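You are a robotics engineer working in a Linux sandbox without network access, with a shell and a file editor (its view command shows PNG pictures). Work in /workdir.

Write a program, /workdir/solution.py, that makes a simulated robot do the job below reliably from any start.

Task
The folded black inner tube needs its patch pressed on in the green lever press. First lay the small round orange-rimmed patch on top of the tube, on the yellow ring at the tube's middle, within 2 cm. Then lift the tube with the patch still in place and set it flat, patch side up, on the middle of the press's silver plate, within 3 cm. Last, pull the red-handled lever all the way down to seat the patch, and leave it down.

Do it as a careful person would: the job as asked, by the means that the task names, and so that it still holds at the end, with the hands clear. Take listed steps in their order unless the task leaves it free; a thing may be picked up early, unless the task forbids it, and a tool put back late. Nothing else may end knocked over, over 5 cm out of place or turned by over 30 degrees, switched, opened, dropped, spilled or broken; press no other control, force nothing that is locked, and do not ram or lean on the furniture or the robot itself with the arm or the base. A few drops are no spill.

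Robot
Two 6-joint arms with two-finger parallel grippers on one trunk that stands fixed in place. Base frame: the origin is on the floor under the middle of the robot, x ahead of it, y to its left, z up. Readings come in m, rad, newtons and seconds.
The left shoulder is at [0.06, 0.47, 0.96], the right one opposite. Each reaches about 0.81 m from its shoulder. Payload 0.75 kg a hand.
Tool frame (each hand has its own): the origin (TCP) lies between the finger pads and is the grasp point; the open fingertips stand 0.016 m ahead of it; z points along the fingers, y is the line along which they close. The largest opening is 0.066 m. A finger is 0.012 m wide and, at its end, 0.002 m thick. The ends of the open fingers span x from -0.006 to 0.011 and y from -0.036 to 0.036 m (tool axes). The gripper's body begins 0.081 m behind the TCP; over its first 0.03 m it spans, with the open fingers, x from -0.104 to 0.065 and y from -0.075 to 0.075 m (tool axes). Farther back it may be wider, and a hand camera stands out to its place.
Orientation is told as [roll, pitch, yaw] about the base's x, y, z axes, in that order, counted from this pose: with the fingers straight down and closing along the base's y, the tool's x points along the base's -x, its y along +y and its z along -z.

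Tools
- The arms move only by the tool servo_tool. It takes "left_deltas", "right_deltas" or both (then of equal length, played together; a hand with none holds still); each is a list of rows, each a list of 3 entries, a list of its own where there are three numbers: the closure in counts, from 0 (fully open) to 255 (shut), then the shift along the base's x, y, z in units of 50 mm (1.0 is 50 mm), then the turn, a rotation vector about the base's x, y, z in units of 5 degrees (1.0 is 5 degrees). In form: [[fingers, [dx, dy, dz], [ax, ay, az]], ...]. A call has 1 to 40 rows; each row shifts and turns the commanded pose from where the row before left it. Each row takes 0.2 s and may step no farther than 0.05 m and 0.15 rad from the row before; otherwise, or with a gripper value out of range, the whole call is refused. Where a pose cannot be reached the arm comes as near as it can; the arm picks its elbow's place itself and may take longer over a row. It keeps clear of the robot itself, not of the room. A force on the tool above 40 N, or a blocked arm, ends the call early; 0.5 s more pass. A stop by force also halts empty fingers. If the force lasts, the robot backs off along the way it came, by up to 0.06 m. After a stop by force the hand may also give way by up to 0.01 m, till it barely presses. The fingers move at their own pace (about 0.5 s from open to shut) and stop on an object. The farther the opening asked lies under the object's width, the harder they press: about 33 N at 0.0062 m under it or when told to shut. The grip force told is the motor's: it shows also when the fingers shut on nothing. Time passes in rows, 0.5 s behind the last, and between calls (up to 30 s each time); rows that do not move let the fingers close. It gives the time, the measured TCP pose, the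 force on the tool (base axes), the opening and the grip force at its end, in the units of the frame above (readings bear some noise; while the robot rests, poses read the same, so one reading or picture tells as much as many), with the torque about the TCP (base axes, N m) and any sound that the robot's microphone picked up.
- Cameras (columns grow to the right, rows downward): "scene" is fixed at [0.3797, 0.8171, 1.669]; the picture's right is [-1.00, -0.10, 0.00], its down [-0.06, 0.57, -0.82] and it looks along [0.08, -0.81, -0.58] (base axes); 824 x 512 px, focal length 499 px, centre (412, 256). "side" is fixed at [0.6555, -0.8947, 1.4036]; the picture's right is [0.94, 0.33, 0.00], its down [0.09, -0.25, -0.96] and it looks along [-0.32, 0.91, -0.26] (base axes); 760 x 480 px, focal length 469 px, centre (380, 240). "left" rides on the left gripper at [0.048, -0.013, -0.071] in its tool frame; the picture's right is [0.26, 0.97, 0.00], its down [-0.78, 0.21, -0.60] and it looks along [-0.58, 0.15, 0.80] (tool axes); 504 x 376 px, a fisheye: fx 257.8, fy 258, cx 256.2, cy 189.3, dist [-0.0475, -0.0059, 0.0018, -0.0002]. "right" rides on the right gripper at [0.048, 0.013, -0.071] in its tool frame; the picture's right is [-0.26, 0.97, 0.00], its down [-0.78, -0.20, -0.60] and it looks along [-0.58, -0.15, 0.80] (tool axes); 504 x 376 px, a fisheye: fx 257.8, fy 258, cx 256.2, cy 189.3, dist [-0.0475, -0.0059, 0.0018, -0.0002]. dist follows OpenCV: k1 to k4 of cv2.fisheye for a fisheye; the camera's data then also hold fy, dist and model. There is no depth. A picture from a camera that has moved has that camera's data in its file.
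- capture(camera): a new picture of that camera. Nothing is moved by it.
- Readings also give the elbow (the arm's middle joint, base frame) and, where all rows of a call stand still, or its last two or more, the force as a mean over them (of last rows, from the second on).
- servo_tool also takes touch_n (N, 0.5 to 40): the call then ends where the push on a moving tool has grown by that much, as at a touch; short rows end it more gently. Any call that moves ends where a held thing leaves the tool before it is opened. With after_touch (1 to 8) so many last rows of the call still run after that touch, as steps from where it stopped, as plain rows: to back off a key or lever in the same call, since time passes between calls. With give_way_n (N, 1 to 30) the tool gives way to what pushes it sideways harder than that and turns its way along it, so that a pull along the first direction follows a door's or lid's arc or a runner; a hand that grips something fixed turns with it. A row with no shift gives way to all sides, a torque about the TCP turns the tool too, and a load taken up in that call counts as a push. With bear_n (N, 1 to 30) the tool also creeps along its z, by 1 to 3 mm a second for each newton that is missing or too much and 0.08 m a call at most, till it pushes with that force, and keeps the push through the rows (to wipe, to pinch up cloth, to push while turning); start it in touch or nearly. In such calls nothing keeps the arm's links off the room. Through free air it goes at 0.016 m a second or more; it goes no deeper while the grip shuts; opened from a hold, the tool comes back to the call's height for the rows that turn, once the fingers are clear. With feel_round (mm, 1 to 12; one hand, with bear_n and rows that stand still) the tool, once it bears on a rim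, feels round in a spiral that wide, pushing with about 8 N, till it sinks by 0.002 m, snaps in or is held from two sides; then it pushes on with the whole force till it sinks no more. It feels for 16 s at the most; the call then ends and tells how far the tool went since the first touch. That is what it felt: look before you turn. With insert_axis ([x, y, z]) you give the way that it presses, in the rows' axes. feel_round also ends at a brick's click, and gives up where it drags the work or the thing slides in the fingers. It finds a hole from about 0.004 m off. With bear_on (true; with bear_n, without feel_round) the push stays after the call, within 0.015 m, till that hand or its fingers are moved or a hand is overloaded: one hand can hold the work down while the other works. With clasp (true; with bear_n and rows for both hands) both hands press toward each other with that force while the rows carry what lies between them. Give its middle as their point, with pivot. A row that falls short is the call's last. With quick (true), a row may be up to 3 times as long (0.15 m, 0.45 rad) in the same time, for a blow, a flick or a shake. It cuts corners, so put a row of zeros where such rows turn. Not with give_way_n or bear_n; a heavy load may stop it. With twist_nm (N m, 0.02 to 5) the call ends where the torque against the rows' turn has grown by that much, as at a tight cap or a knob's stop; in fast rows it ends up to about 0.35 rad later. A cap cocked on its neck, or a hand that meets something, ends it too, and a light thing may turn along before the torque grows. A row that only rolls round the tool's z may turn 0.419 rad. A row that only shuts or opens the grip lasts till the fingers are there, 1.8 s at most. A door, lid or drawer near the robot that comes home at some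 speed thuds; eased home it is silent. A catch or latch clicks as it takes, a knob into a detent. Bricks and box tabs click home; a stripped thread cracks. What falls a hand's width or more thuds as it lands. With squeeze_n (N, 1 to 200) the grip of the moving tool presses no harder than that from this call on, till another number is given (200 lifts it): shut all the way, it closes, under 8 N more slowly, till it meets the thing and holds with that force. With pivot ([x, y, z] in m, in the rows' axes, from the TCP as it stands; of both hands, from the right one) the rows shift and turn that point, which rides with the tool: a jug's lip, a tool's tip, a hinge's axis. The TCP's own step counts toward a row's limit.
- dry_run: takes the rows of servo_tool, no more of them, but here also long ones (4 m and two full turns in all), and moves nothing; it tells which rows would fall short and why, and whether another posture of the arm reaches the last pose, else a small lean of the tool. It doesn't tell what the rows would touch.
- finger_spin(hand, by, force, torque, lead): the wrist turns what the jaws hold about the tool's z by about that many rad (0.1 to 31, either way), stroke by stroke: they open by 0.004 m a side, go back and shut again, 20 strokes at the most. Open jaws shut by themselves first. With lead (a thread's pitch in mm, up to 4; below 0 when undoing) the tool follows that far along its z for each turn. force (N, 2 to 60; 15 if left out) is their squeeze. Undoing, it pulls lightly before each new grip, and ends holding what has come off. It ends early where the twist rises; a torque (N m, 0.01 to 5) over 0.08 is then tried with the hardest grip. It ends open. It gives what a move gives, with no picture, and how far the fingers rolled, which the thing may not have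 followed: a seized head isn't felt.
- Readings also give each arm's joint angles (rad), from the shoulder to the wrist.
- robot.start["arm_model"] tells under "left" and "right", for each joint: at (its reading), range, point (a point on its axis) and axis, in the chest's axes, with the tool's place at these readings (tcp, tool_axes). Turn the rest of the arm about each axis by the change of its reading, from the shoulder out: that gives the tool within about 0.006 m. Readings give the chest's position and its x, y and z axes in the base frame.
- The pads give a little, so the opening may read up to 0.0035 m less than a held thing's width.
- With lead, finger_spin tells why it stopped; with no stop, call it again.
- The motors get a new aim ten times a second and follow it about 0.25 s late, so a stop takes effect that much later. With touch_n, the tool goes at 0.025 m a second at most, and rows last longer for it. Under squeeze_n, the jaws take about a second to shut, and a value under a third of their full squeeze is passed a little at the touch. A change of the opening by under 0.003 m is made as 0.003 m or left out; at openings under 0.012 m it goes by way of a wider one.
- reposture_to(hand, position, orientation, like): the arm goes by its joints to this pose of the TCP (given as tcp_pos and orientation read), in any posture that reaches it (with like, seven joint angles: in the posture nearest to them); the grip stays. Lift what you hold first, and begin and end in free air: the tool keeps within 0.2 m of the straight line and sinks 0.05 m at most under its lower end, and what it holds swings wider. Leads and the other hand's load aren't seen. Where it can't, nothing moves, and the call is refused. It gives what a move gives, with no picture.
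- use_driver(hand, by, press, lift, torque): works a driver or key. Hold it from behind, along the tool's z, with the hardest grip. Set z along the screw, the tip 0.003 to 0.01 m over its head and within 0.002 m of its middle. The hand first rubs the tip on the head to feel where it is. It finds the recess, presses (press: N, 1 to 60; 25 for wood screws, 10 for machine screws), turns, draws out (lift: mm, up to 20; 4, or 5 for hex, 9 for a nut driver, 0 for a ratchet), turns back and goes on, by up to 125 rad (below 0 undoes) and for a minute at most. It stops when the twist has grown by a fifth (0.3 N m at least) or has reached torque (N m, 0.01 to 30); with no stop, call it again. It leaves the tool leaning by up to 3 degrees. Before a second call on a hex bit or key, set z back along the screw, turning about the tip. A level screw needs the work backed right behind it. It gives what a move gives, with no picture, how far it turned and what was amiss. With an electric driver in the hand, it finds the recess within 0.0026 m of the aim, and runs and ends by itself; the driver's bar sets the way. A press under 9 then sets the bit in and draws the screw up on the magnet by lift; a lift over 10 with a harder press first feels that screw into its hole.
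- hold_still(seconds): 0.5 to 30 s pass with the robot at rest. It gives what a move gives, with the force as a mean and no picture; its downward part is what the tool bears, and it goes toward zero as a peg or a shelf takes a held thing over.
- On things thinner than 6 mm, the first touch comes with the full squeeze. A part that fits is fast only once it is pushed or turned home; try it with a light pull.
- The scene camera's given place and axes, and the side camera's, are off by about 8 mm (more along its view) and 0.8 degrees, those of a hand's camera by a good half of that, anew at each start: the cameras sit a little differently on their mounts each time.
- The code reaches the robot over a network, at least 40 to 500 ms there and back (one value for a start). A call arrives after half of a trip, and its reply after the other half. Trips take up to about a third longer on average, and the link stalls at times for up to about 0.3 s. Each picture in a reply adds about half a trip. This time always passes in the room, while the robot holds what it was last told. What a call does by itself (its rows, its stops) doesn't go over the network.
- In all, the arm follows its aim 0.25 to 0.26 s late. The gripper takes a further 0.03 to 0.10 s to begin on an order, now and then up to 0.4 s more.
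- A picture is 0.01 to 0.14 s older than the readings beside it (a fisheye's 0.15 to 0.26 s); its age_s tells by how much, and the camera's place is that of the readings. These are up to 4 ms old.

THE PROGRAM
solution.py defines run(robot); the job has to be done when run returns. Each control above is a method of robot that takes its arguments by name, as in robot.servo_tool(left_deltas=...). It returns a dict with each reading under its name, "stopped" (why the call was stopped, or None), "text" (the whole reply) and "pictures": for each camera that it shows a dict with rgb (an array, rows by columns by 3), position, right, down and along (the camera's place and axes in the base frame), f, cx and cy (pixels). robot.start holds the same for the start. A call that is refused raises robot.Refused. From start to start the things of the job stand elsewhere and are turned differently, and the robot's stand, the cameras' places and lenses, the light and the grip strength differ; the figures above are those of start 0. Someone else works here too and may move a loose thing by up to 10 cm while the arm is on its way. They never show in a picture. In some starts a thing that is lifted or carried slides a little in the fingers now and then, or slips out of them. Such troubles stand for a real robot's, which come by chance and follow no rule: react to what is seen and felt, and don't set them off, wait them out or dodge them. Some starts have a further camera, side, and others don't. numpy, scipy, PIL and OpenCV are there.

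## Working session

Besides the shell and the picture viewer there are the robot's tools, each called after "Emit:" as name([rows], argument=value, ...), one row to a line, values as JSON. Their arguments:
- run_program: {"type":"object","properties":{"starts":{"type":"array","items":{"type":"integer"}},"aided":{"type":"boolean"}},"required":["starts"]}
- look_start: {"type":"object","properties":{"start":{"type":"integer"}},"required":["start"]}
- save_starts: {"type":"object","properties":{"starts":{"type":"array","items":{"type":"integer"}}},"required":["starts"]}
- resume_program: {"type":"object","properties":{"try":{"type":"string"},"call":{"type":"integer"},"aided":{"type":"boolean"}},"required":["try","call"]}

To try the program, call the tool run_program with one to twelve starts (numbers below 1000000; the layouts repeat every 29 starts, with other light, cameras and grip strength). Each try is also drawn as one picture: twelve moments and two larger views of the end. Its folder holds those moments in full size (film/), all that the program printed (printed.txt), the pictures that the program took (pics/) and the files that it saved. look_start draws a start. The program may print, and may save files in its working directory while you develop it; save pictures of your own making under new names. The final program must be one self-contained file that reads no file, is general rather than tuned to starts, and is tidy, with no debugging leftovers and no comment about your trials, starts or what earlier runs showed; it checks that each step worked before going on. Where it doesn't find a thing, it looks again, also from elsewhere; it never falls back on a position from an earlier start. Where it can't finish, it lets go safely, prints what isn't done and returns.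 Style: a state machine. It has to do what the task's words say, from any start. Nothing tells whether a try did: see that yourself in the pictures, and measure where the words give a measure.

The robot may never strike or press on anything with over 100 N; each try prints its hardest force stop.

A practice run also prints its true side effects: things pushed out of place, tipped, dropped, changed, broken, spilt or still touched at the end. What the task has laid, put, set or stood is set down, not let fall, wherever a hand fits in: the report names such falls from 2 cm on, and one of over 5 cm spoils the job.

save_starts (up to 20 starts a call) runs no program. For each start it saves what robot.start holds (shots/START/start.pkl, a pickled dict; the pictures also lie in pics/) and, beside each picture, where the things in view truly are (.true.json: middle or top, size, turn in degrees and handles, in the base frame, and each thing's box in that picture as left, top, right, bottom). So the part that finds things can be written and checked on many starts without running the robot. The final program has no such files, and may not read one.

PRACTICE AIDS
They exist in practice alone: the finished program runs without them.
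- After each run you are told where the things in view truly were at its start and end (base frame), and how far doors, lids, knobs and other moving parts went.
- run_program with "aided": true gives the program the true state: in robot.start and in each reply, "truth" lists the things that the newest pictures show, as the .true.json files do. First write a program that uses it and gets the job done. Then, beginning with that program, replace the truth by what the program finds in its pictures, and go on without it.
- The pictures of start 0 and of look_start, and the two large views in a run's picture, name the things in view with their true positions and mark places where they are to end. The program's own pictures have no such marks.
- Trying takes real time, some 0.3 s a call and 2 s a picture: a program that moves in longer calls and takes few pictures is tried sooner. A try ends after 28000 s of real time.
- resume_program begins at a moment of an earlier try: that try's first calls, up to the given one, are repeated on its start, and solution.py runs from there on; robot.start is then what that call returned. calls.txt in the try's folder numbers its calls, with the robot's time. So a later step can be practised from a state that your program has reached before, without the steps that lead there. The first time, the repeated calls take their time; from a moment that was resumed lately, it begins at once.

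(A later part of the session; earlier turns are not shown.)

```bash
cd /workdir && cat src/10_head.py src/20_view.py src/30_things.py
```

```text
"""Lay a patch on an inner tube, set the tube in the lever press and pull the lever down.

The fixed cameras tell roughly where things are. Every grasp and every placing is then steered by the
hand's own camera, which is first calibrated against the fingertips that it sees.
"""
from collections import Counter
from contextlib import suppress
from dataclasses import dataclass, replace
from functools import cached_property
from itertools import product
from typing import Callable

import cv2
import numpy as np
from scipy.spatial.distance import cdist
from scipy.spatial.transform import Rotation

# ---------------------------------------------------------------- sizes of the things (m, rad)

BENCH_Z = 0.88
BENCH_X, BENCH_Y = (-0.14, 0.26), (-0.42, 0.18)      # in the press's frame: origin on the plate's middle
PLATE_HALF, PLATE_RISE = 0.09, 0.02
HINGE = np.array([0.21, 0.0, 0.12])
HANDLE_UP = np.array([0.01, 0.0, 0.39])
HANDLE_RADIUS, HANDLE_HALF = 0.014, 0.05
LEVER_TRAVEL = np.radians(40)

PATCH_RADIUS, PATCH_RIM_TOP = 0.0217, 0.0015
PATCH_CORE, PATCH_TOP = 0.0156, 0.002

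TUBE_HALF, TUBE_CORNER, TUBE_THICK = np.array([0.0997, 0.042]), 0.027, 0.008
RING_RADIUS, RING_TOP = 0.0268, 0.0004
VALVE = np.array([0.0803, 0.0, 0.0])                 # in the tube's frame: origin on the ring's middle
VALVE_RADIUS, VALVE_HEIGHT = 0.0035, 0.0263

TUB_RADIUS, TUB_HEIGHT = 0.036, 0.09

TIP = np.array([0.0097, 0.0, 0.016])                 # tool frame: between the fingertips' lower corners
FULL_OPENING = 0.066

UP = np.array([0.0, 0.0, 1.0])


# ---------------------------------------------------------------- geometry

def unit(v):
    return v / np.maximum(np.linalg.norm(v, axis=-1, keepdims=True), 1e-12)


def turn(rotvec):
    return Rotation.from_rotvec(rotvec).as_matrix()


def rotvec(rot):
    return Rotation.from_matrix(rot).as_rotvec()


def heading(angle):
    return np.array([np.cos(angle), np.sin(angle), 0.0])


def bearing(v):
    return np.arctan2(v[1], v[0])


def wrap(angle):
    return (angle + np.pi) % (2 * np.pi) - np.pi


def flat(v):
    """Length of a vector's level part."""
    return float(np.hypot(v[0], v[1]))


@dataclass
class Pose:
    pos: np.ndarray
    rot: np.ndarray

    @staticmethod
    def level(pos, yaw=0.0):
        return Pose(np.array(pos, float), turn(yaw * UP))

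    @property
    def yaw(self):
        return bearing(self.rot[:, 0])

    @property
    def normal(self):
        return self.rot[:, 2]

    @property
    def tilt(self):
        return float(np.arccos(np.clip(self.rot[2, 2], -1, 1)))

    def at(self, local):
        return self.pos + np.asarray(local, float) @ self.rot.T

    def local(self, points):
        return (np.asarray(points, float) - self.pos) @ self.rot

    def moved(self, step):
        """Shifted by step[:3] and turned about its own origin by step[3:], both in the base's axes."""
        return Pose(self.pos + step[:3], turn(step[3:]) @ self.rot)

    def plus(self, shift):
        return Pose(self.pos + shift, self.rot)

    def step_to(self, other):
        return np.r_[other.pos - self.pos, rotvec(other.rot @ self.rot.T)]

    def toward(self, other, share):
        return self.moved(share * self.step_to(other))

    def swung(self, pivot, spin):
        """Turned by a rotation matrix about a point."""
        return Pose(pivot + spin @ (self.pos - pivot), spin @ self.rot)

    def shifted(self, local, yaw=0.0):
        return Pose(self.at(local), self.rot @ turn(yaw * UP))

    def __matmul__(self, other):
        return Pose(self.at(other.pos), self.rot @ other.rot)

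    def inverse(self):
        return Pose(-self.pos @ self.rot, self.rot.T)


# ---------------------------------------------------------------- pictures and pose fitting

EDGE_BIAS = 4.0      # px that a fit counts for each point's error, since the points of an edge err together


class View:
    """A picture with its camera. `mount` corrects the camera's place; `blind` marks useless pixels."""

    def __init__(self, picture, mount=None):
        self.picture = picture
        self.rgb = np.asarray(picture["rgb"], np.float32)
        axes = np.array([picture["right"], picture["down"], picture["along"]], float).T
        self.camera = Pose(np.array(picture["position"], float), Rotation.from_matrix(axes).as_matrix())
        if mount is not None:
            self.camera = self.camera @ mount
        self.fisheye = picture.get("model") == "fisheye"
        self.blind = np.zeros(self.rgb.shape[:2], np.float32)
        if self.fisheye:
            rows, cols = np.indices(self.blind.shape)
            self.blind[np.hypot(cols - picture["cx"], rows - picture["cy"]) > picture["f"]] = 1

    def project(self, points):
        p, q = self.picture, self.camera.local(points)
        if self.fisheye:
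            r = np.maximum(np.hypot(q[..., 0], q[..., 1]), 1e-9)
            angle = np.minimum(np.arctan2(r, q[..., 2]), 1.7)
            k = p["dist"]
            scale = angle * np.polyval([k[3], k[2], k[1], k[0], 1.0], angle ** 2) / r
        else:
            scale = 1 / np.maximum(q[..., 2], 1e-3)
        return np.stack([p["cx"] + p["f"] * scale * q[..., 0], p["cy"] + p.get("fy", p["f"]) * scale * q[..., 1]], -1)

    def pixels_per_metre(self, point):
        return self.picture["f"] / np.linalg.norm(point - self.camera.pos)

    def onto(self, point, height):
        """Where the line of sight to a point meets a level plane."""
        sight = point - self.camera.pos
        return self.camera.pos + sight * (height - self.camera.pos[2]) / sight[2]

    def facing(self, point):
        """The plane through a point that faces the camera; its x is level."""
        sight = unit(point - self.camera.pos)
        across = unit(np.cross(sight, UP))
        return Pose(point, np.c_[across, np.cross(sight, across), sight])

    def hide(self, points, margin):
        """Mark what lies behind the hull of these points, with a margin in pixels."""
        hull = cv2.convexHull(np.clip(self.project(points), -2000, 2000).astype(np.int32))
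        cv2.fillConvexPoly(self.blind, hull, 1.0)
        cv2.polylines(self.blind, [hull], True, 1.0, 2 * margin)

    @staticmethod
    def sample(image, uv, outside=0.0):
        grid = np.clip(uv, -3000, 3000).astype(np.float32).reshape(len(uv), -1, 2)
        values = cv2.remap(image, grid[..., 0], grid[..., 1], cv2.INTER_LINEAR, borderValue=outside)
        return values.reshape(uv.shape[:-1])

    def sees(self, uv):
        return self.sample(self.blind, uv, 1.0) < 0.1

    @cached_property
    def shades(self):
        """Pictures in which one colour each stands out, scaled so that a clear edge is worth about 1."""
        r, g, b = cv2.GaussianBlur(self.rgb, (0, 0), 0.6).transpose(2, 0, 1)
        total = r + g + b + 45
        light, green, yellow = np.sqrt(total / 3) / 3, 25 * (2 * g - r - b) / total, (g - b - np.abs(r - g)) / 45
        return {
            "light": light,
            "green": green,
            "ground": light + 0.2 * green,
            "orange": (r - g) / 55,
            "yellow": yellow,
            "pale yellow": yellow + (g - np.abs(r - g)) / 200,       # also where glare bleaches it
            "brass": 5 * (r - b) / total,
            "red": 4 * (r - np.maximum(g, b)) / total,
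            "blue": 8 * (b - np.maximum(r, g)) / total,
        }

    def plan(self, shade, plane, reach, cell):
        """One shade as seen from above a plane: the cells' places in that plane, values and validity."""
        steps = np.arange(-reach, reach + cell / 2, cell)
        x, y = np.meshgrid(steps, steps, indexing="ij")
        places = np.stack([x, y, np.zeros_like(x)], -1)
        uv = self.project(plane.at(places))
        return places, self.sample(self.shades[shade], uv), self.sees(uv).astype(np.float32)


@dataclass
class Edge:
    """Points of an outline in a thing's frame. `kind` tells how the shade behaves across it:
    "high" or "low" inside, "any" for a step either way, or "line" for a thin bright line."""
    name: str
    points: np.ndarray
    along: np.ndarray
    outward: np.ndarray
    shade: str
    kind: str
    weight: float = 1.0


def circle(name, radius, z, shade, kind, count=48, weight=1.0):
    angles = np.linspace(0, 2 * np.pi, count, endpoint=False)
    outward = np.stack([np.cos(angles), np.sin(angles), np.zeros(count)], -1)
    return Edge(name, radius * outward + z * UP, np.cross(UP, outward), outward, shade, kind, weight)


def segment(name, a, b, outward, shade, kind, count, weight=1.0):
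    a, b = np.asarray(a, float), np.asarray(b, float)
    points = a + ((np.arange(count) + 0.5) / count)[:, None] * (b - a)
    return Edge(name, points, np.tile(unit(b - a), (count, 1)), np.tile(outward, (count, 1)), shade, kind, weight)


def polygon(name, corners, shade, kind, spacing, weight=1.0):
    """The sides of a level polygon whose corners run anticlockwise."""
    corners = np.c_[corners, np.zeros(len(corners))]
    sides = [segment(name, a, b, np.cross(unit(b - a), UP), shade, kind, max(1, round(flat(b - a) / spacing)))
             for a, b in zip(corners, np.roll(corners, -1, 0))]
    return Edge(name, *(np.vstack([getattr(s, part) for s in sides]) for part in ("points", "along", "outward")),
                shade, kind, weight)


def with_wall(edge, eye, depth):
    """The silhouette of a slab: its lower edge wherever the side wall faces the eye."""
    facing = np.sum((eye - edge.points) * edge.outward, -1) > 0
    return replace(edge, points=edge.points - depth * facing[:, None] * UP)


def cylinder(name, foot, height, radius, eye, shade, count):
    """The silhouette of a cylinder that stands on `foot` along z."""
    toward = unit((eye - foot) * [1, 1, 0])
    side = np.cross(UP, toward)
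    edges = [segment(name, foot + s * radius * side + 0.1 * height * UP, foot + s * radius * side + 0.9 * height * UP,
                     s * side, shade, "high", count) for s in (-1, 1)]
    angles = np.linspace(-0.6, 0.6, count // 2)[:, None]
    for z, way in ((0.0, -UP), (height, UP)):
        face_shows = (eye - foot - z * UP) @ way > 0
        radial = (np.cos(angles) * toward + np.sin(angles) * side) * (-1 if face_shows else 1)
        edges.append(Edge(name, foot + z * UP + radius * radial, np.cross(UP, radial), np.tile(way, (len(radial), 1)),
                          shade, "high"))
    return edges


def trace(view, pose, edge, reach):
    """Seek an edge across its expected place: pixels, normals, offsets, and which were visible and found."""
    uv = view.project(pose.at(edge.points))
    along = unit(view.project(pose.at(edge.points + 1e-4 * edge.along)) - uv)
    normal = np.stack([-along[:, 1], along[:, 0]], -1)
    normal *= np.sign(np.sum(normal * (view.project(pose.at(edge.points + 1e-4 * edge.outward)) - uv), -1))[:, None]
    gap = 4
    if edge.kind == "line":
        gap = int(np.clip(0.006 * view.pixels_per_metre(pose.pos), 4, 14))
    steps = 0.5 * np.arange(-int(2 * reach) - gap, int(2 * reach) + gap + 1)
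    probe = uv[:, None] + steps[:, None] * normal[:, None]
    profile = np.mean([view.sample(view.shades[edge.shade], probe + s * along[:, None]) for s in (-1, 0, 1)], 0)
    profile = cv2.GaussianBlur(profile, (0, 0), gap / 4, sigmaY=0.01)
    before, here, after = profile[:, :-2 * gap], profile[:, gap:-gap], profile[:, 2 * gap:]
    response = {"high": before - after, "low": after - before, "any": np.abs(after - before),
                "line": here - (before + after) / 2}[edge.kind]
    clear = view.sees(probe)
    clear = clear[:, :-2 * gap] & clear[:, 2 * gap:]
    steps = steps[gap:-gap]
    liking = response * clear * (1 - 0.4 * (steps / reach) ** 2)
    rows, best = np.arange(len(uv)), np.clip(liking.argmax(1), 1, len(steps) - 2)
    left, peak, right = (response[rows, best + i] for i in (-1, 0, 1))
    offset = steps[best] + 0.5 * np.clip(0.5 * (right - left) / np.maximum(2 * peak - left - right, 1e-6), -1, 1)
    visible = clear[:, len(steps) // 2]
    return uv, normal, offset, visible, visible & clear[rows, best] & (peak > 0.18)


@dataclass
class Fit:
    pose: Pose
    doubt: np.ndarray       # covariance of a step from that pose
    shown: dict = None      # share of each named outline that is in view
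    found: dict = None      # share of each named outline that lies on an edge in the picture

    def share(self, name):
        """How much of the part in view agrees with the picture."""
        return self.found[name] / max(self.shown[name], 0.15)


def fit_pose(view, start, model, slack, reaches, likely=None):
    """Move a model's outlines from `start` onto the picture's edges.
    `slack` is how far each of the six values may be off the `likely` pose, which is the start if left out."""
    pose, likely = start, likely or start
    prior = np.diag(1 / np.square(slack))
    for reach in reaches:
        edges = model(pose.local(view.camera.pos))
        traces = [trace(view, pose, edge, reach) for edge in edges]
        uv, normal, offset, _, found = (np.concatenate(part) for part in zip(*traces))
        points = np.vstack([edge.points for edge in edges])
        weights = found * np.concatenate([np.full(len(edge.points), edge.weight) for edge in edges])
        target = np.sum(uv * normal, -1) + offset

        def miss(candidate):
            return target - np.sum(view.project(candidate.at(points)) * normal, -1)

        for scale in (reach, reach / 2, reach / 4, reach / 4):
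            error = miss(pose)
            slope = np.stack([(error - miss(pose.moved(1e-5 * axis))) / 1e-5 for axis in np.eye(6)], -1)
            trust = weights / (1 + (error / scale) ** 2) ** 2 / max(1.0, reach / 3) ** 2
            doubt = np.linalg.inv(slope.T @ (trust[:, None] * slope) + prior)
            pose = pose.moved(doubt @ (slope.T @ (trust * error) + prior @ pose.step_to(likely)))
    close = max(1.6, 0.001 * view.pixels_per_metre(pose.pos))
    shown, agreed = {}, {}
    for edge in model(pose.local(view.camera.pos)):
        _, _, offset, visible, found = trace(view, pose, edge, 2 * close + 1)
        shown.setdefault(edge.name, []).extend(visible)
        agreed.setdefault(edge.name, []).extend(found & (np.abs(offset) < close))
    shown, agreed = ({name: np.mean(flags) for name, flags in part.items()} for part in (shown, agreed))
    return Fit(pose, EDGE_BIAS ** 2 * doubt, shown, agreed)


def island_pose(view, guess, shade, outline, spread):
    """By a random search round `guess`, the pose with least of a shade inside an outline and most around it."""
    depths = np.array([0.004, 0.012, 0.025])[:, None, None]
    points = np.vstack([*(outline.points - depths * outline.outward), *(outline.points + depths * outline.outward)])

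    def score(steps):
        uv = view.project(guess.pos + steps[:, None, :3] + points @ (turn(steps[:, 3:]) @ guess.rot).transpose(0, 2, 1))
        (inner, outer), clear = np.hsplit(view.sample(view.shades[shade], uv), 2), np.hsplit(view.sees(uv), 2)
        contrast = np.mean(np.clip(outer - inner, -0.8, 0.8) * clear[0] * clear[1], 1)
        return contrast - 0.002 * np.sum((steps / spread) ** 2, 1)

    random = np.random.default_rng(0)
    steps = random.normal(size=(2000, 6)) * spread
    for _ in range(8):
        best = steps[np.argsort(-score(steps))[:24]]
        a, b, c = best[random.integers(len(best), size=(3, 300))]
        steps = np.vstack([best, a + 0.5 * (b - c) + 0.04 * random.normal(size=a.shape) * spread])
    return guess.moved(best[0])


def band_mean(values, valid, cell, inner, outer):
    """Round each cell of a plan, the mean over a ring-shaped band, and the share of it that is valid."""
    n = int(np.ceil(outer / cell))
    distance = cell * np.hypot(*np.meshgrid(np.arange(-n, n + 1), np.arange(-n, n + 1)))
    kernel = ((distance >= inner) & (distance <= outer)).astype(np.float32)
    kernel /= kernel.sum()
    share = cv2.filter2D(valid, -1, kernel, borderType=cv2.BORDER_CONSTANT)
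    return cv2.filter2D(values * valid, -1, kernel, borderType=cv2.BORDER_CONSTANT) / np.maximum(share, 0.35), share


def peaks(places, score, reach, window, least):
    """The places of a plan's local maxima within `reach`, best first."""
    tops = (score >= cv2.dilate(score, np.ones((window, window)))) & (score > least)
    tops &= np.abs(places).max(-1) <= reach
    return places[tops][np.argsort(-score[tops])]


def ring_places(view, shade, plane, reach, inner, outer, count):
    """The places in a plane that look most like a ring of this shade and about this size."""
    cell = 0.002
    places, values, valid = view.plan(shade, plane, reach + 1.6 * outer, cell)
    values = np.clip(values, -0.3, 1.0)
    score = np.zeros_like(values)
    for k in (0.8, 1.0, 1.25):
        ring, share = band_mean(values, valid, cell, k * inner, k * outer)
        core, _ = band_mean(values, valid, cell, 0, 0.75 * k * inner)
        around, _ = band_mean(values, valid, cell, 1.2 * k * outer, 1.5 * k * outer)
        score = np.maximum(score, (ring - np.maximum(core, around)) * (share > 0.3))
    return peaks(places, score, reach, 15, 0.04)[:count]


def blob_places(view, shade, plane, reach, count):
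    """The places in a plane behind which a spot of this shade, some centimetres wide, shows."""
    cell = 0.004
    places, values, valid = view.plan(shade, plane, reach + 0.1, cell)
    values = np.clip(values, 0, 1)
    core, share = band_mean(values, valid, cell, 0, 0.03)
    around, _ = band_mean(values, valid, cell, 0.08, 0.1)
    return peaks(places, (core - 2 * around) * (share > 0.5), reach, 25, 0.15)[:count]


# ---------------------------------------------------------------- finding the things

def patch_model(eye):
    rim = with_wall(circle("rim", PATCH_RADIUS, PATCH_RIM_TOP, "orange", "high"), eye, 0.0006)
    return [rim, circle("core", PATCH_CORE, PATCH_TOP, "light", "low", 32)]


def tube_corners():
    quarters = [(TUBE_HALF - TUBE_CORNER) * signs + TUBE_CORNER * heading(np.radians(90 * i + angle))[:2]
                for i, signs in enumerate([(1, 1), (-1, 1), (-1, -1), (1, -1)]) for angle in (0, 30, 60, 90)]
    return np.array(quarters)


TUBE_OUTLINE = polygon("outline", tube_corners(), "ground", "low", 0.007, 0.4)


def tube_model(eye):
    return [with_wall(TUBE_OUTLINE, eye, TUBE_THICK), circle("ring", RING_RADIUS, RING_TOP, "pale yellow", "line"),
            *cylinder("valve", VALVE, VALVE_HEIGHT, VALVE_RADIUS, eye, "brass", 8)]


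PLATE_CORNERS = PLATE_HALF * np.array([[1, 1, 0], [-1, 1, 0], [-1, -1, 0], [1, -1, 0]])
PLATE_OUTLINE = polygon("outline", PLATE_CORNERS[:, :2], "light", "any", 0.012)
PLATE_SIDES = [segment(name, a, b, unit(a + b), "green", "low", 20, 0.5)
               for name, a, b in zip(("left", "front", "right", "back"), PLATE_CORNERS, np.roll(PLATE_CORNERS, -1, 0))]


def plate_model(eye):
    """The plate's top is the one thing on the press that is not green."""
    return [PLATE_OUTLINE, *PLATE_SIDES]


def lever_turn(angle):
    return turn([0.0, -angle, 0.0])


def handle_at(angle):
    """The handle's middle and its direction away from the hinge, in the press's frame."""
    arm = lever_turn(angle) @ (HANDLE_UP - HINGE)
    return HINGE + arm, unit(arm)


def lever_angle_of(spoke):
    """How far down the lever is when its handle lies this way from the hinge, in the press's axes."""
    top = HANDLE_UP - HINGE
    return np.arctan2(top[2], -top[0]) - np.arctan2(spoke[2], -spoke[0])


def handle_model(eye):
    """The red handle: origin in its middle, z away from the hinge. Glare takes the colour from its very sides."""
    edges = cylinder("sides", -HANDLE_HALF * UP, 2 * HANDLE_HALF, HANDLE_RADIUS - 0.001, eye, "red", 14)
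    return edges[:2] + [replace(edge, name="ends") for edge in edges[2:]]


def finger_model(opening):
    """The outlines of both fingertips, in the tool's frame."""
    edges = []
    for side in (-1, 1):
        y = side * opening / 2
        lower, upper = TIP + [0, y, 0], np.array([-0.0004, y, TIP[2]])
        edges += [segment("tips", lower, upper, UP, "light", "low", 10),
                  segment("backs", lower, [0.0115, y + side * 0.009, 0.002], [1, side, 0], "light", "low", 14, 0.5),
                  segment("fronts", upper, [-0.008, y + side * 0.0025, 0.002], [-1, -side, 0], "light", "low", 14, 0.3)]
    return lambda eye: edges


def finger_hulls(opening):
    """Corners that enclose each finger, in the tool's frame."""
    corners = np.array([[0.0097, 0, 0.016], [-0.0004, 0, 0.016], [0.0115, 0.009, 0.002], [-0.008, 0, 0.002],
                        [0.016, 0.030, -0.028], [0.018, 0.045, -0.04], [-0.026, 0, -0.03], [-0.04, 0, -0.06],
                        [-0.04, 0.04, -0.06], [0.016, 0.04, -0.06]])
    return [(corners + [0, opening / 2, 0]) * [1, side, 1] for side in (-1, 1)]


def fingertip_offset(view, tool, opening):
    """Where the fingers are seen, as a pose near `tool`; None if they do not stand out."""
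    model = finger_model(opening)
    edges = model(None)
    points, outward = (np.vstack([getattr(edge, part) for edge in edges]) for part in ("points", "outward"))
    steps = np.arange(-0.012, 0.0121, 0.0015)
    shifts = np.stack(np.meshgrid(steps, steps, steps[::2]), -1).reshape(-1, 1, 3)
    inside, outside = (view.sample(view.shades["light"], view.project(tool.at(points + shifts + d * unit(outward))))
                       for d in (-0.0012, 0.0012))
    start = tool.shifted(shifts[np.clip(outside - inside, -1, 0.8).mean(1).argmax(), 0])
    fit = fit_pose(view, start, model, [0.01] * 3 + [0.002] * 3, (6, 4, 3, 3))
    return fit.pose if min(fit.found["tips"], fit.found["backs"]) > 0.75 else None


def slack_for(view):
    """How far a level thing may seem to be off: a fixed camera is true, a hand's camera leans with the arm."""
    if view.fisheye:
        return [0.03, 0.03, 0.02, 0.06, 0.06, 0.3]
    return [0.03, 0.03, 0.0005, 0.005, 0.005, 0.3]


def reaches_for(view, pose, error):
    first = np.clip(error * view.pixels_per_metre(pose.pos), 3, 24)
    return [max(first * share, 2.5) for share in (1, 0.8, 0.5, 0.3, 0.15, 0.1)]


def find_patch(view, guess, reach):
    """The fit of the patch's underside near `guess`, or None."""
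    best, best_score = None, 0.0
    for place in ring_places(view, "orange", guess, reach, PATCH_CORE, PATCH_RADIUS, 3):
        start = guess.shifted(place)
        fit = fit_pose(view, start, patch_model, slack_for(view)[:5] + [1e-4], reaches_for(view, start, 0.006))
        score = fit.found["rim"] + fit.found["core"]
        if (min(fit.share("rim"), fit.share("core")) > 0.6 and score > max(best_score, 0.9)
                and abs(guess.local(fit.pose.pos)[2]) < 0.06):
            best, best_score = fit, score
    return best


def tube_yaw(view, middle):
    """The way the tube's length runs through a ring at `middle`, judged by its dark outline."""
    outline = TUBE_OUTLINE
    yaws = np.linspace(0, np.pi, 36, endpoint=False)
    contrast = []
    for yaw in yaws:
        pose = middle.shifted([0, 0, 0], yaw)
        inner, outer = (view.project(pose.at(outline.points + d * outline.outward)) for d in (-0.012, 0.014))
        step = view.sample(view.shades["light"], outer) - view.sample(view.shades["light"], inner)
        contrast.append(np.mean(np.clip(step, -0.5, 0.8) * view.sees(inner) * view.sees(outer)))
    return yaws[np.argmax(contrast)]


def find_tube(view, guess, reach):
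    """The fit of the tube's top near `guess`, with x toward the valve, or None."""
    starts = [(guess, 0.004), (guess, 0.012)]
    for shade, count in (("yellow", 3), ("pale yellow", 1)):
        for place in ring_places(view, shade, guess, reach, RING_RADIUS - 0.004, RING_RADIUS + 0.004, count):
            yaw = tube_yaw(view, guess.shifted(place))
            starts += [(guess.shifted(place, yaw + way), 0.012) for way in (0.0, np.pi)]
    best, best_score = None, 0.0
    for start, error in starts:
        fit = fit_pose(view, start, tube_model, slack_for(view), reaches_for(view, start, error))
        score = fit.found["outline"] + fit.found["ring"] + 0.3 * fit.found["valve"]
        score += 0.05 * np.cos(fit.pose.yaw - guess.yaw)
        agrees = np.median([fit.share(name) for name in fit.found]) > 0.45
        needed = ("outline",) if min(fit.share("outline"), fit.share("valve")) > 0.6 else ("outline", "ring")
        clashes = any(fit.found[name] < 0.3 * fit.shown[name] - 0.03 for name in needed)
        if agrees and not clashes and score > max(best_score, 0.55) and abs(guess.local(fit.pose.pos)[2]) < 0.06:
            best, best_score = fit, score
    return best


class TubeWatch:
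    """How the tube's middle looked as the fingers closed on the valve. It moves in view if the tube slides."""
    REACH, CELL = 0.065, 0.0005

    def __init__(self, view, tool, tube):
        window = view.facing(tube.pos)
        self.hold, self.window = tool.inverse() @ tube, tool.inverse() @ window
        self.response = window.rot[:, :2].T @ np.c_[np.cross(UP, tube.pos - tube.at(VALVE)), -VALVE[0] * UP]
        places, warmth, _ = view.plan("brass", window, self.REACH, self.CELL)
        self.look = warmth[np.ix_(np.abs(places[:, 0, 0]) < 0.032, np.abs(places[0, :, 1]) < 0.008)]

    def level_hold(self, view, tool):
        """The tube's pose in the tool's frame, as it may have swung about the valve; None if it sags."""
        _, warmth, _ = view.plan("brass", tool @ self.window, self.REACH, self.CELL)
        match = cv2.matchTemplate(warmth, self.look, cv2.TM_CCOEFF_NORMED)
        best = np.unravel_index(match.argmax(), match.shape)
        swing, sag = np.linalg.pinv(self.response) @ (self.CELL * (best - (np.array(match.shape) - 1) / 2))
        if match[best] < 0.65 or abs(sag) > np.radians(5):
            return None
        return self.hold.shifted(VALVE, swing).shifted(-VALVE)


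def find_plate(view, guess, reach, swing=0.08):
    """The fit of the plate's top within about `reach` and `swing` of `guess`, or None."""
    spread = np.array([reach, reach, *slack_for(view)[2:5], swing]) / 2
    start = island_pose(view, guess, "green", PLATE_OUTLINE, spread)
    fit = fit_pose(view, start, plate_model, spread, reaches_for(view, start, 0.004), guess)
    left, front, right, back = (fit.found[side.name] for side in PLATE_SIDES)
    shown = sum(fit.shown[side.name] for side in PLATE_SIDES)
    by_colour = min(left + right, front + back) > 0.3 and left + front + right + back > 0.6 * shown
    by_shape = not view.fisheye and fit.found["outline"] > 0.85          # for a bench bleached by the light
    return fit if by_colour or by_shape else None


def handle_pose(press, angle):
    middle, direction = handle_at(angle)
    return press @ Pose(middle, np.c_[np.cross([0, 1, 0], direction), [0, 1, 0], direction])


def find_handle(view, guess, reach):
    """The pose of the red handle near `guess`, or None."""
    facing = view.facing(guess.pos)
    for place in blob_places(view, "red", facing, reach, 3):
        starts = [Pose(facing.at(place), guess.rot).shifted(along * UP) for along in (0.0, -0.02, 0.02)]
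        fits = [fit_pose(view, start, handle_model, [0.02] * 3 + [0.06] * 3, reaches_for(view, start, 0.02))
                for start in starts]
        best = max(fits, key=lambda fit: fit.found["sides"] + fit.found["ends"])
        if best.found["sides"] + best.found["ends"] > 1.0 and best.found["sides"] > 0.3:
            return best.pose
    return None


def lever_angle_in(view, press):
    """How far down the lever is, by the lowest place along its arc where the handle shows. None if it does not."""
    fits = (find_handle(view, handle_pose(press, angle), 0.04) for angle in np.linspace(LEVER_TRAVEL, 0, 5))
    return next((lever_angle_of(press.local(fit.pos) - HINGE) for fit in fits if fit is not None), None)


def find_press(view):
    """The press's frame, sought before the robot: a raised red handle with the plate beneath it. None if not seen."""
    area = Pose.level([0.55, 0.1, BENCH_Z + PLATE_RISE])
    beneath_red = blob_places(view, "red", area.plus(HANDLE_UP[2] * UP), 0.45, 5)
    guesses = [(area.shifted(place - [HANDLE_UP[0], 0, 0]), 0.04) for place in beneath_red] + [(area, 0.3)]
    for guess, reach in guesses:
        plate = find_plate(view, guess, reach, 0.6)
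        if plate is not None and len(blob_places(view, "red", view.facing(plate.pose.at(HANDLE_UP)), 0.05, 1)):
            return plate.pose
    return None


def find_tub(view, guess, reach):
    """The foot of the blue-lidded tub near `guess`, or None."""
    band = guess.plus((TUB_HEIGHT - 0.012) * UP)
    return next((Fit(guess.shifted(place), np.eye(6)) for place in blob_places(view, "blue", band, reach, 1)), None)
```

```bash
cd /workdir && cat src/40_arm.py src/45_clear.py src/50_world.py
```

```text
# ---------------------------------------------------------------- the arms

FINGERS_DOWN = np.diag([-1.0, 1.0, -1.0])
JOINT_SLACK = np.array([0.005, 0.039, 0, 0.016, 0, 0, 0])    # rad that a command turns back before its joint follows

# An arm's offsets from its readings: seven joints, its stand's x and y, and a shift and a turn of the hand.
OFFSET_SPREAD = np.r_[np.full(7, 0.04), 0.02, 0.02, np.full(3, 0.003), np.full(3, 0.01)]
OFFSET_DRIFT = np.r_[np.full(7, 0.01), 0.0, 0.0, np.full(3, 0.008), np.full(3, 0.02)]     # over a metre's travel
SIGHT_FLOOR = np.r_[np.full(3, 0.0005), np.full(3, 0.003)]
MOST_MISFIT = 25.0           # of a sighting, in squared standard deviations


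class Stopped(Exception):
    """The robot ended a move early."""


def grip_rotation(azimuth, tilt):
    """Fingers that close level, pointing toward `azimuth` and `tilt` away from straight down."""
    return turn(azimuth * UP) @ turn([0.0, -tilt, 0.0]) @ FINGERS_DOWN


def azimuth_of(tool):
    """The way a hand faces, square to the line along which it closes."""
    return bearing(np.cross(tool.rot[:, 1], UP))


def tool_at(tip, rot):
    return Pose(tip - rot @ TIP, rot)


def between(path, stride, swing):
    """Poses along straight lines through a path, at most `stride` and `swing` apart, without the first."""
    poses = []
    for a, b in zip(path, path[1:]):
        length, angle = np.linalg.norm(a.step_to(b).reshape(2, 3), axis=1)
        count = int(np.ceil(max(length / stride, angle / swing, 1)))
        poses += [a.toward(b, i / count) for i in range(1, count + 1)]
    return poses


class Arm:
    """One arm with its hand camera. `pose` is the tool's pose as read, put right by the arm's offsets, which a
    Kalman filter learns from what the camera sees. All moves are steps from that pose, since the soft joints
    never quite reach their command."""

    def __init__(self, robot, side):
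        self.robot, self.side = robot, side
        self.grip, self.slack, self.mount = 0, JOINT_SLACK / 2, None
        self.offsets, self.doubt = np.zeros(len(OFFSET_SPREAD)), np.diag(OFFSET_SPREAD ** 2)
        start = robot.start
        self.model = {key: np.array(start["arm_model"][side][key]) for key in ("at", "range", "point", "axis", "tcp")}
        shoulder, elbow, wrist = self.model["point"][[1, 3, 5]]
        self.stand = shoulder + start["chest position"]
        self.span = np.linalg.norm(elbow - shoulder) + np.linalg.norm(wrist - elbow)
        self.hand_length = np.linalg.norm(self.model["tcp"] - wrist)
        self.read(start)
        self.home = self.pose
        self.home_posture = {"position": start[side + "_tcp_pos"], "orientation": start[side + "_orientation"],
                             "like": start[side + "_joint angles"]}
        if side in start["pictures"]:
            self.calibrate(start["pictures"][side])

    def read(self, reply):
        rot = Rotation.from_euler("xyz", reply[self.side + "_orientation"]).as_matrix() @ FINGERS_DOWN
        self.reading = Pose(np.array(reply[self.side + "_tcp_pos"]), rot)
        self.joints = np.array(reply[self.side + "_joint angles"])
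        self.opening = reply[self.side + "_gripper_width"]
        self.force = np.array(reply[self.side + "_force"])
        self.stopped = reply["stopped"]
        self.correct()

    def correct(self):
        self.pose = self.reading.moved(self.effects(self.joints) @ self.offsets)
        self.shoulder = self.stand + [*self.offsets[7:9], 0.0]

    def effects(self, joints):
        """How each offset shifts and turns the tool at these joint angles, a column for each."""
        link, axes = Pose.level([0, 0, 0]), []
        for point, axis, angle in zip(self.model["point"], self.model["axis"], joints - self.model["at"]):
            point, axis = link.at(point), link.rot @ axis
            axes.append((point, axis))
            link = link.swung(point, turn(angle * axis))
        tcp = link.at(self.model["tcp"])
        jacobian = np.array([np.r_[np.cross(axis, tcp - point), axis] for point, axis in axes]).T
        return np.c_[jacobian, np.eye(6)[:, :2], np.kron(np.eye(2), link.rot)]

    def wrist(self, pose):
        return pose.pos - self.hand_length * pose.normal

    def stretch(self, pose):
        """The share of its full span that the arm needs for a tool pose."""
        return np.linalg.norm(self.wrist(pose) - self.shoulder) / self.span

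    def elbow(self, pose):
        reach = self.wrist(pose) - self.shoulder
        angle = np.arcsin(unit(reach)[2]) + np.arccos(min(self.stretch(pose), 1.0))
        return self.shoulder + self.span / 2 * (np.cos(angle) * heading(bearing(reach)) + np.sin(angle) * UP)

    def joints_along(self, poses):
        """The joint angles at each of some tool poses that lead on from the present one in short steps."""
        joints, free = self.joints, np.ptp(self.model["range"], axis=1) > 0.1
        for a, b in zip([self.pose, *poses], poses):
            jacobian = self.effects(joints)[:, :7] * free
            joints = joints + jacobian.T @ np.linalg.solve(jacobian @ jacobian.T + 0.0003 * np.eye(6), a.step_to(b))
            yield joints

    def play(self, poses, **options):
        """Command one tool pose a row and then rest for a row; False if the robot stopped it."""
        aims = [pose.moved(-self.effects(joints) @ self.offsets)
                for pose, joints in zip(poses, self.joints_along(poses))]
        aims = [self.reading, *between([self.reading, *aims], 0.048, 0.14)]
        steps = np.array([a.step_to(b) for a, b in zip(aims, aims[1:] + aims[-1:])])
        self.doubt += np.diag(OFFSET_DRIFT ** 2) * np.linalg.norm(steps * np.repeat([1.0, 0.2], 3), axis=1).sum()
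        rows = [[self.grip, (step[:3] / 0.05).tolist(), (np.degrees(step[3:]) / 5).tolist()] for step in steps]
        for first in range(0, len(rows), 40):
            self.read(self.robot.servo_tool(**{self.side + "_deltas": rows[first:first + 40]}, **options))
            if self.stopped:
                self.slack = JOINT_SLACK / 2
                return False
        return True

    def follow(self, path, speed):
        """Pass through tool poses at `speed` (m/s), taking up a joint's slack wherever it reverses."""
        poses = between([self.pose, *path], 0.2 * speed, min(1.5 * speed, 0.1))
        aims, slack, start, mark = [], self.slack, self.joints, self.joints
        for pose, joints in zip(poses, self.joints_along(poses)):
            turning = np.abs(joints - mark) > 0.006
            slack, mark = np.where(turning, JOINT_SLACK * (joints > mark), slack), np.where(turning, joints, mark)
            aims.append(pose.moved(self.effects(joints)[:, :7] @ (slack - self.slack)))
        if not self.play(aims):
            raise Stopped(self.stopped)
        if self.wound_up() and np.linalg.norm(path[-1].pos - self.pose.pos) > 0.03:
            raise Stopped("the wrist is at its end")
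        stuck = np.abs(self.joints - start) < 0.005
        self.slack = np.clip(slack + stuck * (joints - self.joints), 0, JOINT_SLACK)

    def go(self, *path, speed=0.11, within=None):
        """Follow a path; with `within`, make up what the soft joints leave to the last pose."""
        self.follow(path, speed)
        for _ in range(2):
            if within is not None and np.linalg.norm(path[-1].pos - self.pose.pos) > within:
                self.follow(path[-1:], speed)

    def wound_up(self):
        return abs(self.joints[4]) > self.model["range"][4, 1] - 0.1

    def unwind(self):
        """Go home by the joints, which frees a wrist that has rolled to its end."""
        self.read(self.robot.reposture_to(hand=self.side, **self.home_posture))
        self.doubt += np.diag(OFFSET_DRIFT ** 2)
        self.slack = JOINT_SLACK / 2

    def set_opening(self, opening, **options):
        self.grip = int(round(255 * (1 - opening / FULL_OPENING)))
        self.play([], **options)

    def calibrate(self, picture):
        """Set the camera's true place on the hand from where it sees the fingertips."""
        view = View(picture)
        seen = fingertip_offset(view, self.reading, self.opening)
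        if seen is not None:
            self.mount = view.camera.inverse() @ self.reading @ seen.inverse() @ view.camera

    def look(self):
        picture = self.robot.capture(camera=self.side)["pictures"][self.side]
        if self.mount is None and self.opening > 0.045:
            self.calibrate(picture)
        view = View(picture, self.mount)
        view.camera = self.pose @ self.reading.inverse() @ view.camera
        for hull in finger_hulls(self.opening):
            view.hide(self.pose.at(hull), 4 if self.mount else 20)
        return view

    def align(self, view, fit, true, known):
        """Learn from a fit in this hand's view, given the `known` ones among the six values of the thing's `true`
        pose. Puts the view right and returns the thing's pose in it, or None if no likely offsets explain it."""
        effects = self.effects(self.joints)
        effects[:3] += np.cross(effects[3:].T, fit.pose.pos - self.pose.pos).T
        effects, miss = effects[known], fit.pose.step_to(true)[known]
        noise = (fit.doubt + np.diag(SIGHT_FLOOR ** 2))[np.ix_(known, known)]
        trust = np.linalg.inv(effects @ self.doubt @ effects.T + noise)
        if miss @ trust @ miss > MOST_MISFIT:
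            return None
        gain, before = self.doubt @ effects.T @ trust, self.pose
        self.offsets += gain @ miss
        self.doubt -= gain @ effects @ self.doubt
        self.correct()
        correction = self.pose @ before.inverse()
        view.camera = correction @ view.camera
        return correction @ fit.pose


# ---------------------------------------------------------------- clearance: everything as balls (x, y, z, radius)

def balls_along(a, b, radius):
    a, b = np.asarray(a, float), np.asarray(b, float)
    count = int(np.ceil(np.linalg.norm(b - a) / radius)) + 1
    return np.c_[np.linspace(a, b, count), np.full(count, radius)]


def balls_round(middle, radius, thickness, count):
    ring = [middle + (radius - thickness) * heading(2 * np.pi * i / count) for i in range(count)]
    return np.c_[ring, np.full(count, thickness)]


def placed(pose, balls):
    return np.c_[pose.at(balls[:, :3]), balls[:, 3]]


def gap(some, others):
    """The least distance between two sets of balls."""
    if len(some) == 0 or len(others) == 0:
        return 1.0
    return float(np.min(cdist(some[:, :3], others[:, :3]) - some[:, 3:] - others[:, 3]))


def press_balls(press, angle=0.0, handle=True):
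    """The press with its lever `angle` down from the top, and the lamp pole on the bench."""
    lowered = np.vstack([balls_along([0, 0, 0], [-0.2, 0, 0], 0.02),
                         balls_along([-0.21, 0, 0], [-0.21, 0, -0.09], 0.013),
                         balls_round(np.array([-0.21, 0, -0.103]), 0.056, 0.011, 20),
                         balls_round(np.array([-0.21, 0, -0.103]), 0.035, 0.012, 8)])
    parts = [placed(Pose(HINGE, lever_turn(angle - LEVER_TRAVEL)), lowered)]
    middle, direction = handle_at(angle)
    if handle:
        parts.append(balls_along(HINGE, middle + (HANDLE_HALF - 0.01) * direction, 0.017))
    parts += [balls_along([0.21, y, 0.0], [0.21, y, 0.08], 0.04) for y in (-0.015, 0.015)]
    parts.append(balls_along([0.24, -0.32, 0.0], [0.24, -0.32, 0.5], 0.02))
    return placed(press, np.vstack(parts))


def tub_balls(tub):
    rings = [balls_round(z * UP, TUB_RADIUS + 0.002, 0.016, 10) for z in (0.012, 0.033, 0.055, 0.077)]
    return placed(tub, np.vstack(rings))


def plate_balls(press):
    corners = PLATE_CORNERS * (1 - 0.01 / PLATE_HALF) - 0.01 * UP
    return placed(press, np.vstack([balls_along(a, b, 0.01) for a, b in zip(corners, np.roll(corners, -1, 0))]))


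def finger_balls(opening):
    """Both fingers, in the tool's frame."""
    one = np.array([[0.006, 0.002, 0.012, 0.004], [0.004, 0.004, 0.004, 0.007], [0.001, 0.008, -0.008, 0.011],
                    [-0.001, 0.013, -0.022, 0.015], [-0.003, 0.02, -0.04, 0.021], [-0.003, 0.015, -0.062, 0.021]])
    one[:, 1] += opening / 2
    return np.vstack([one, one * [1, -1, 1, 1]])


TUBE_RIM = np.c_[TUBE_OUTLINE.points - 0.005 * (TUBE_OUTLINE.outward + UP), np.full(len(TUBE_OUTLINE.points), 0.005)]
VALVE_BALLS = balls_along(VALVE, VALVE + 0.022 * UP, 0.005)
HAND_BALLS = np.vstack([
    balls_along([0.005, -0.06, -0.092], [0.005, 0.06, -0.092], 0.024),         # the fingers' rail
    balls_along([0.0, 0.0, -0.11], [0.0, 0.0, -0.2], 0.038),                   # motors and wrist
    [[-0.085, 0.0, -0.113, 0.032], [-0.05, 0.0, -0.112, 0.026]],               # the housing on top
    balls_along([0.048, -0.013, -0.08], [0.048, 0.013, -0.08], 0.017)])        # the camera beneath


# ---------------------------------------------------------------- what is known of the bench

# The pad comes down aslant and can squeeze the patch forward until its own back edge rests on the tube.
# With the tube this far forward of the plate's middle, that leaves the patch no room to creep off the ring.
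TUBE_SEAT = np.array([-0.014, 0.0, 0.0])


@dataclass(eq=False)
class Thing:
    name: str
    find: Callable
    rise: float                  # of its origin over what it stands on
    pose: Pose = None            # None while it is not found
    seen_by: Arm = None          # the hand that last saw it there


@dataclass(eq=False)
class Load(Thing):
    """A thing that is carried, and how it is held."""
    rim: np.ndarray = None       # balls along its edge, in its own frame
    grip: np.ndarray = None      # where the fingertips go, in its own frame
    ahead: float = 0.0           # and how far past that place they go
    leeway: tuple = ()           # how far they may be off on closing: ahead or behind, aside, above
    bear: float = 0.0            # how far the command goes below the place, so that both fingertips touch down
    tilts: tuple = ()            # of the hand, the best one first
    opening: float = 0.0
    widths: tuple = ()           # openings that mean a sound hold
    squeeze: float = 200.0
    relay_cost: float = 0.0      # of setting it down on the way, in the planner's terms
    tolerance: float = 0.0       # how far off its goal it may be seen to lie
    failed: tuple = ()           # the hand's azimuth and tilt in grasps that came to nothing

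    def grasp(self, pose, azimuth, tilt):
        """The tool pose that holds it as it lies at `pose`. If it leans, the fingers close along its slope,
        and the hand stands steep enough to clear the bench both now and once the load is level."""
        away, aside = np.arctan(pose.normal @ turn(azimuth * UP) / pose.normal[2])[:2]
        rot = turn(-aside * heading(azimuth)) @ grip_rotation(azimuth, tilt - max(away, 0.0))
        return tool_at(pose.at(self.grip) + self.ahead * heading(azimuth), rot)

    def over(self, pose, height):
        """A pose moved up or down until the load's lowest edge is where it would be if it lay level at a height."""
        dip = np.max(self.rim[:, 2] - self.rim[:, :3] @ pose.rot[2])
        return pose.plus((height + dip - pose.pos[2]) * UP)


class World:
    """Places are told in the frame in which the press was first found, to which each hand aligns itself."""

    def __init__(self):
        self.press = Thing("press", find_plate, PLATE_RISE)
        self.tub = Thing("tub", find_tub, 0.0)
        self.patch = Load("patch", find_patch, 0.0, rim=balls_round(0.003 * UP, PATCH_RADIUS, 0.003, 16),
                          grip=np.zeros(3), leeway=(0.005, 0.005, 0.0), bear=0.004,
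                          tilts=np.radians([22, 15, 30, 38, 44, 50, 55]), opening=0.058, widths=(0.039, 0.047),
                          squeeze=8.0, relay_cost=0.35, tolerance=0.013)
        self.tube = Load("tube", find_tube, TUBE_THICK, rim=TUBE_RIM,
                         grip=VALVE + 0.004 * UP, ahead=-0.003, leeway=(0.0025, 0.005, 0.004),
                         tilts=np.radians([50, 55]), opening=0.03, widths=(0.0045, 0.009),
                         relay_cost=0.8, tolerance=0.01)
        self.lever = 0.0

    def on_bench(self, point, margin=0.0):
        x, y, _ = self.press.pose.local(point)
        return BENCH_X[0] + margin < x < BENCH_X[1] - margin and BENCH_Y[0] + margin < y < BENCH_Y[1] - margin

    def on_plate(self, point):
        return np.all(np.abs(self.press.pose.local(point)[:2]) < PLATE_HALF)

    def on_tube(self, point):
        return self.tube.pose is not None and np.all(np.abs(self.tube.pose.local(point)[:2]) < TUBE_HALF)

    def height(self, thing, point):
        """The height of a thing's origin when it lies at a place."""
        if thing is self.patch and self.on_tube(point):
            return self.tube.pose.pos[2]
        return BENCH_Z + PLATE_RISE * (isinstance(thing, Load) and self.on_plate(point)) + thing.rise

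    def may_lean(self, thing, pose):
        """Whether a thing that lies here may be propped up by the edge of the tube or of the plate."""
        if not isinstance(thing, Load):
            return False
        if thing is self.patch and self.on_tube(pose.pos) and self.tube.pose.tilt > 0.001:
            return True
        rim, middle = placed(pose, thing.rim), balls_round(pose.pos, 0.012, 0.0, 6)
        return max(self.height(thing, ball[:3]) for ball in rim) > min(self.height(thing, ball[:3]) for ball in middle)

    def can_lie(self, load, pose):
        return self.on_bench(pose.pos, 0.015) and not self.may_lean(load, pose)

    def goal(self, load):
        return self.tube.pose.pos if load is self.patch else self.press.pose.at(TUBE_SEAT) + load.rise * UP

    def in_place(self, load):
        """Whether a hand has seen a load at its goal. The patch may have shifted a little on its way to the press."""
        shift = 0.004 * (load is self.patch and self.on_plate(self.tube.pose.pos))
        return load.seen_by is not None and flat(load.pose.pos - self.goal(load)) < load.tolerance + shift

    def missing(self):
        return [thing for thing in (self.press, self.tube, self.patch) if thing.pose is None]

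    def put(self, thing, pose, seen_by=None):
        """Note a thing's new pose, or None if it is lost. A patch on the tube goes along with it."""
        patch = self.patch
        if thing is self.tube and patch.pose is not None and self.on_tube(patch.pose.pos):
            patch.pose = pose and pose @ thing.pose.inverse() @ patch.pose
            patch.seen_by = patch.seen_by if seen_by else None
        thing.pose, thing.seen_by = pose, seen_by

    def sight(self, thing, view, arm=None):
        """Seek a thing in a view, near its last place or else all over the bench; True if it is there.
        A hand that sees the fixed press, or anything that lies level, learns its own pose by it."""
        if thing.pose is not None:
            fit = thing.find(view, thing.pose, 0.06 if thing is self.press else 0.14)
        else:
            middle = self.press.pose.at([np.mean(BENCH_X), np.mean(BENCH_Y), thing.rise - PLATE_RISE])
            fit = thing.find(view, Pose.level(middle, self.press.pose.yaw), 0.33)
        if fit is None or not self.on_bench(fit.pose.pos, -0.04):
            return False
        if thing is self.press:
            if arm.align(view, fit, thing.pose, known=[0, 1, 2, 3, 4, 5]) is None:
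                arm.doubt *= 2
                return False
            thing.seen_by = arm
            return True
        seen, height = fit.pose, self.height(thing, fit.pose.pos)
        if arm is not None:
            level = Pose.level([*seen.pos[:2], height], seen.yaw)
            seen = None if self.may_lean(thing, seen) else arm.align(view, fit, level, known=[2, 3, 4])
        lies_askew = seen is None
        self.put(thing, fit.pose if lies_askew else Pose.level(view.onto(seen.pos, height), seen.yaw), arm)
        return True

    def observe(self, view, arm):
        """Note all that a hand's view shows."""
        for thing in (self.press, self.tube, self.patch):
            self.sight(thing, view, arm)
        if self.tub.pose is None:
            self.sight(self.tub, view, arm)

    def obstacles(self, load=None, wary=1.0, handle=True):
        """What a hand with this load keeps clear of, as pairs of balls and the margin to them."""
        tall = [press_balls(self.press.pose, self.lever, handle)]
        low = [plate_balls(self.press.pose)]
        if self.tub.pose is not None:
            tall.append(tub_balls(self.tub.pose))
        if self.tube.pose is not None and load is not self.tube:
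            low.append(placed(self.tube.pose, np.vstack([TUBE_RIM, VALVE_BALLS])))
        if self.patch.pose is not None and load is self.tube and not self.on_tube(self.patch.pose.pos):
            low.append(placed(self.patch.pose, self.patch.rim))
        return [(np.vstack(tall), 0.04 * wary), (np.vstack(low), 0.015 * wary)]
```

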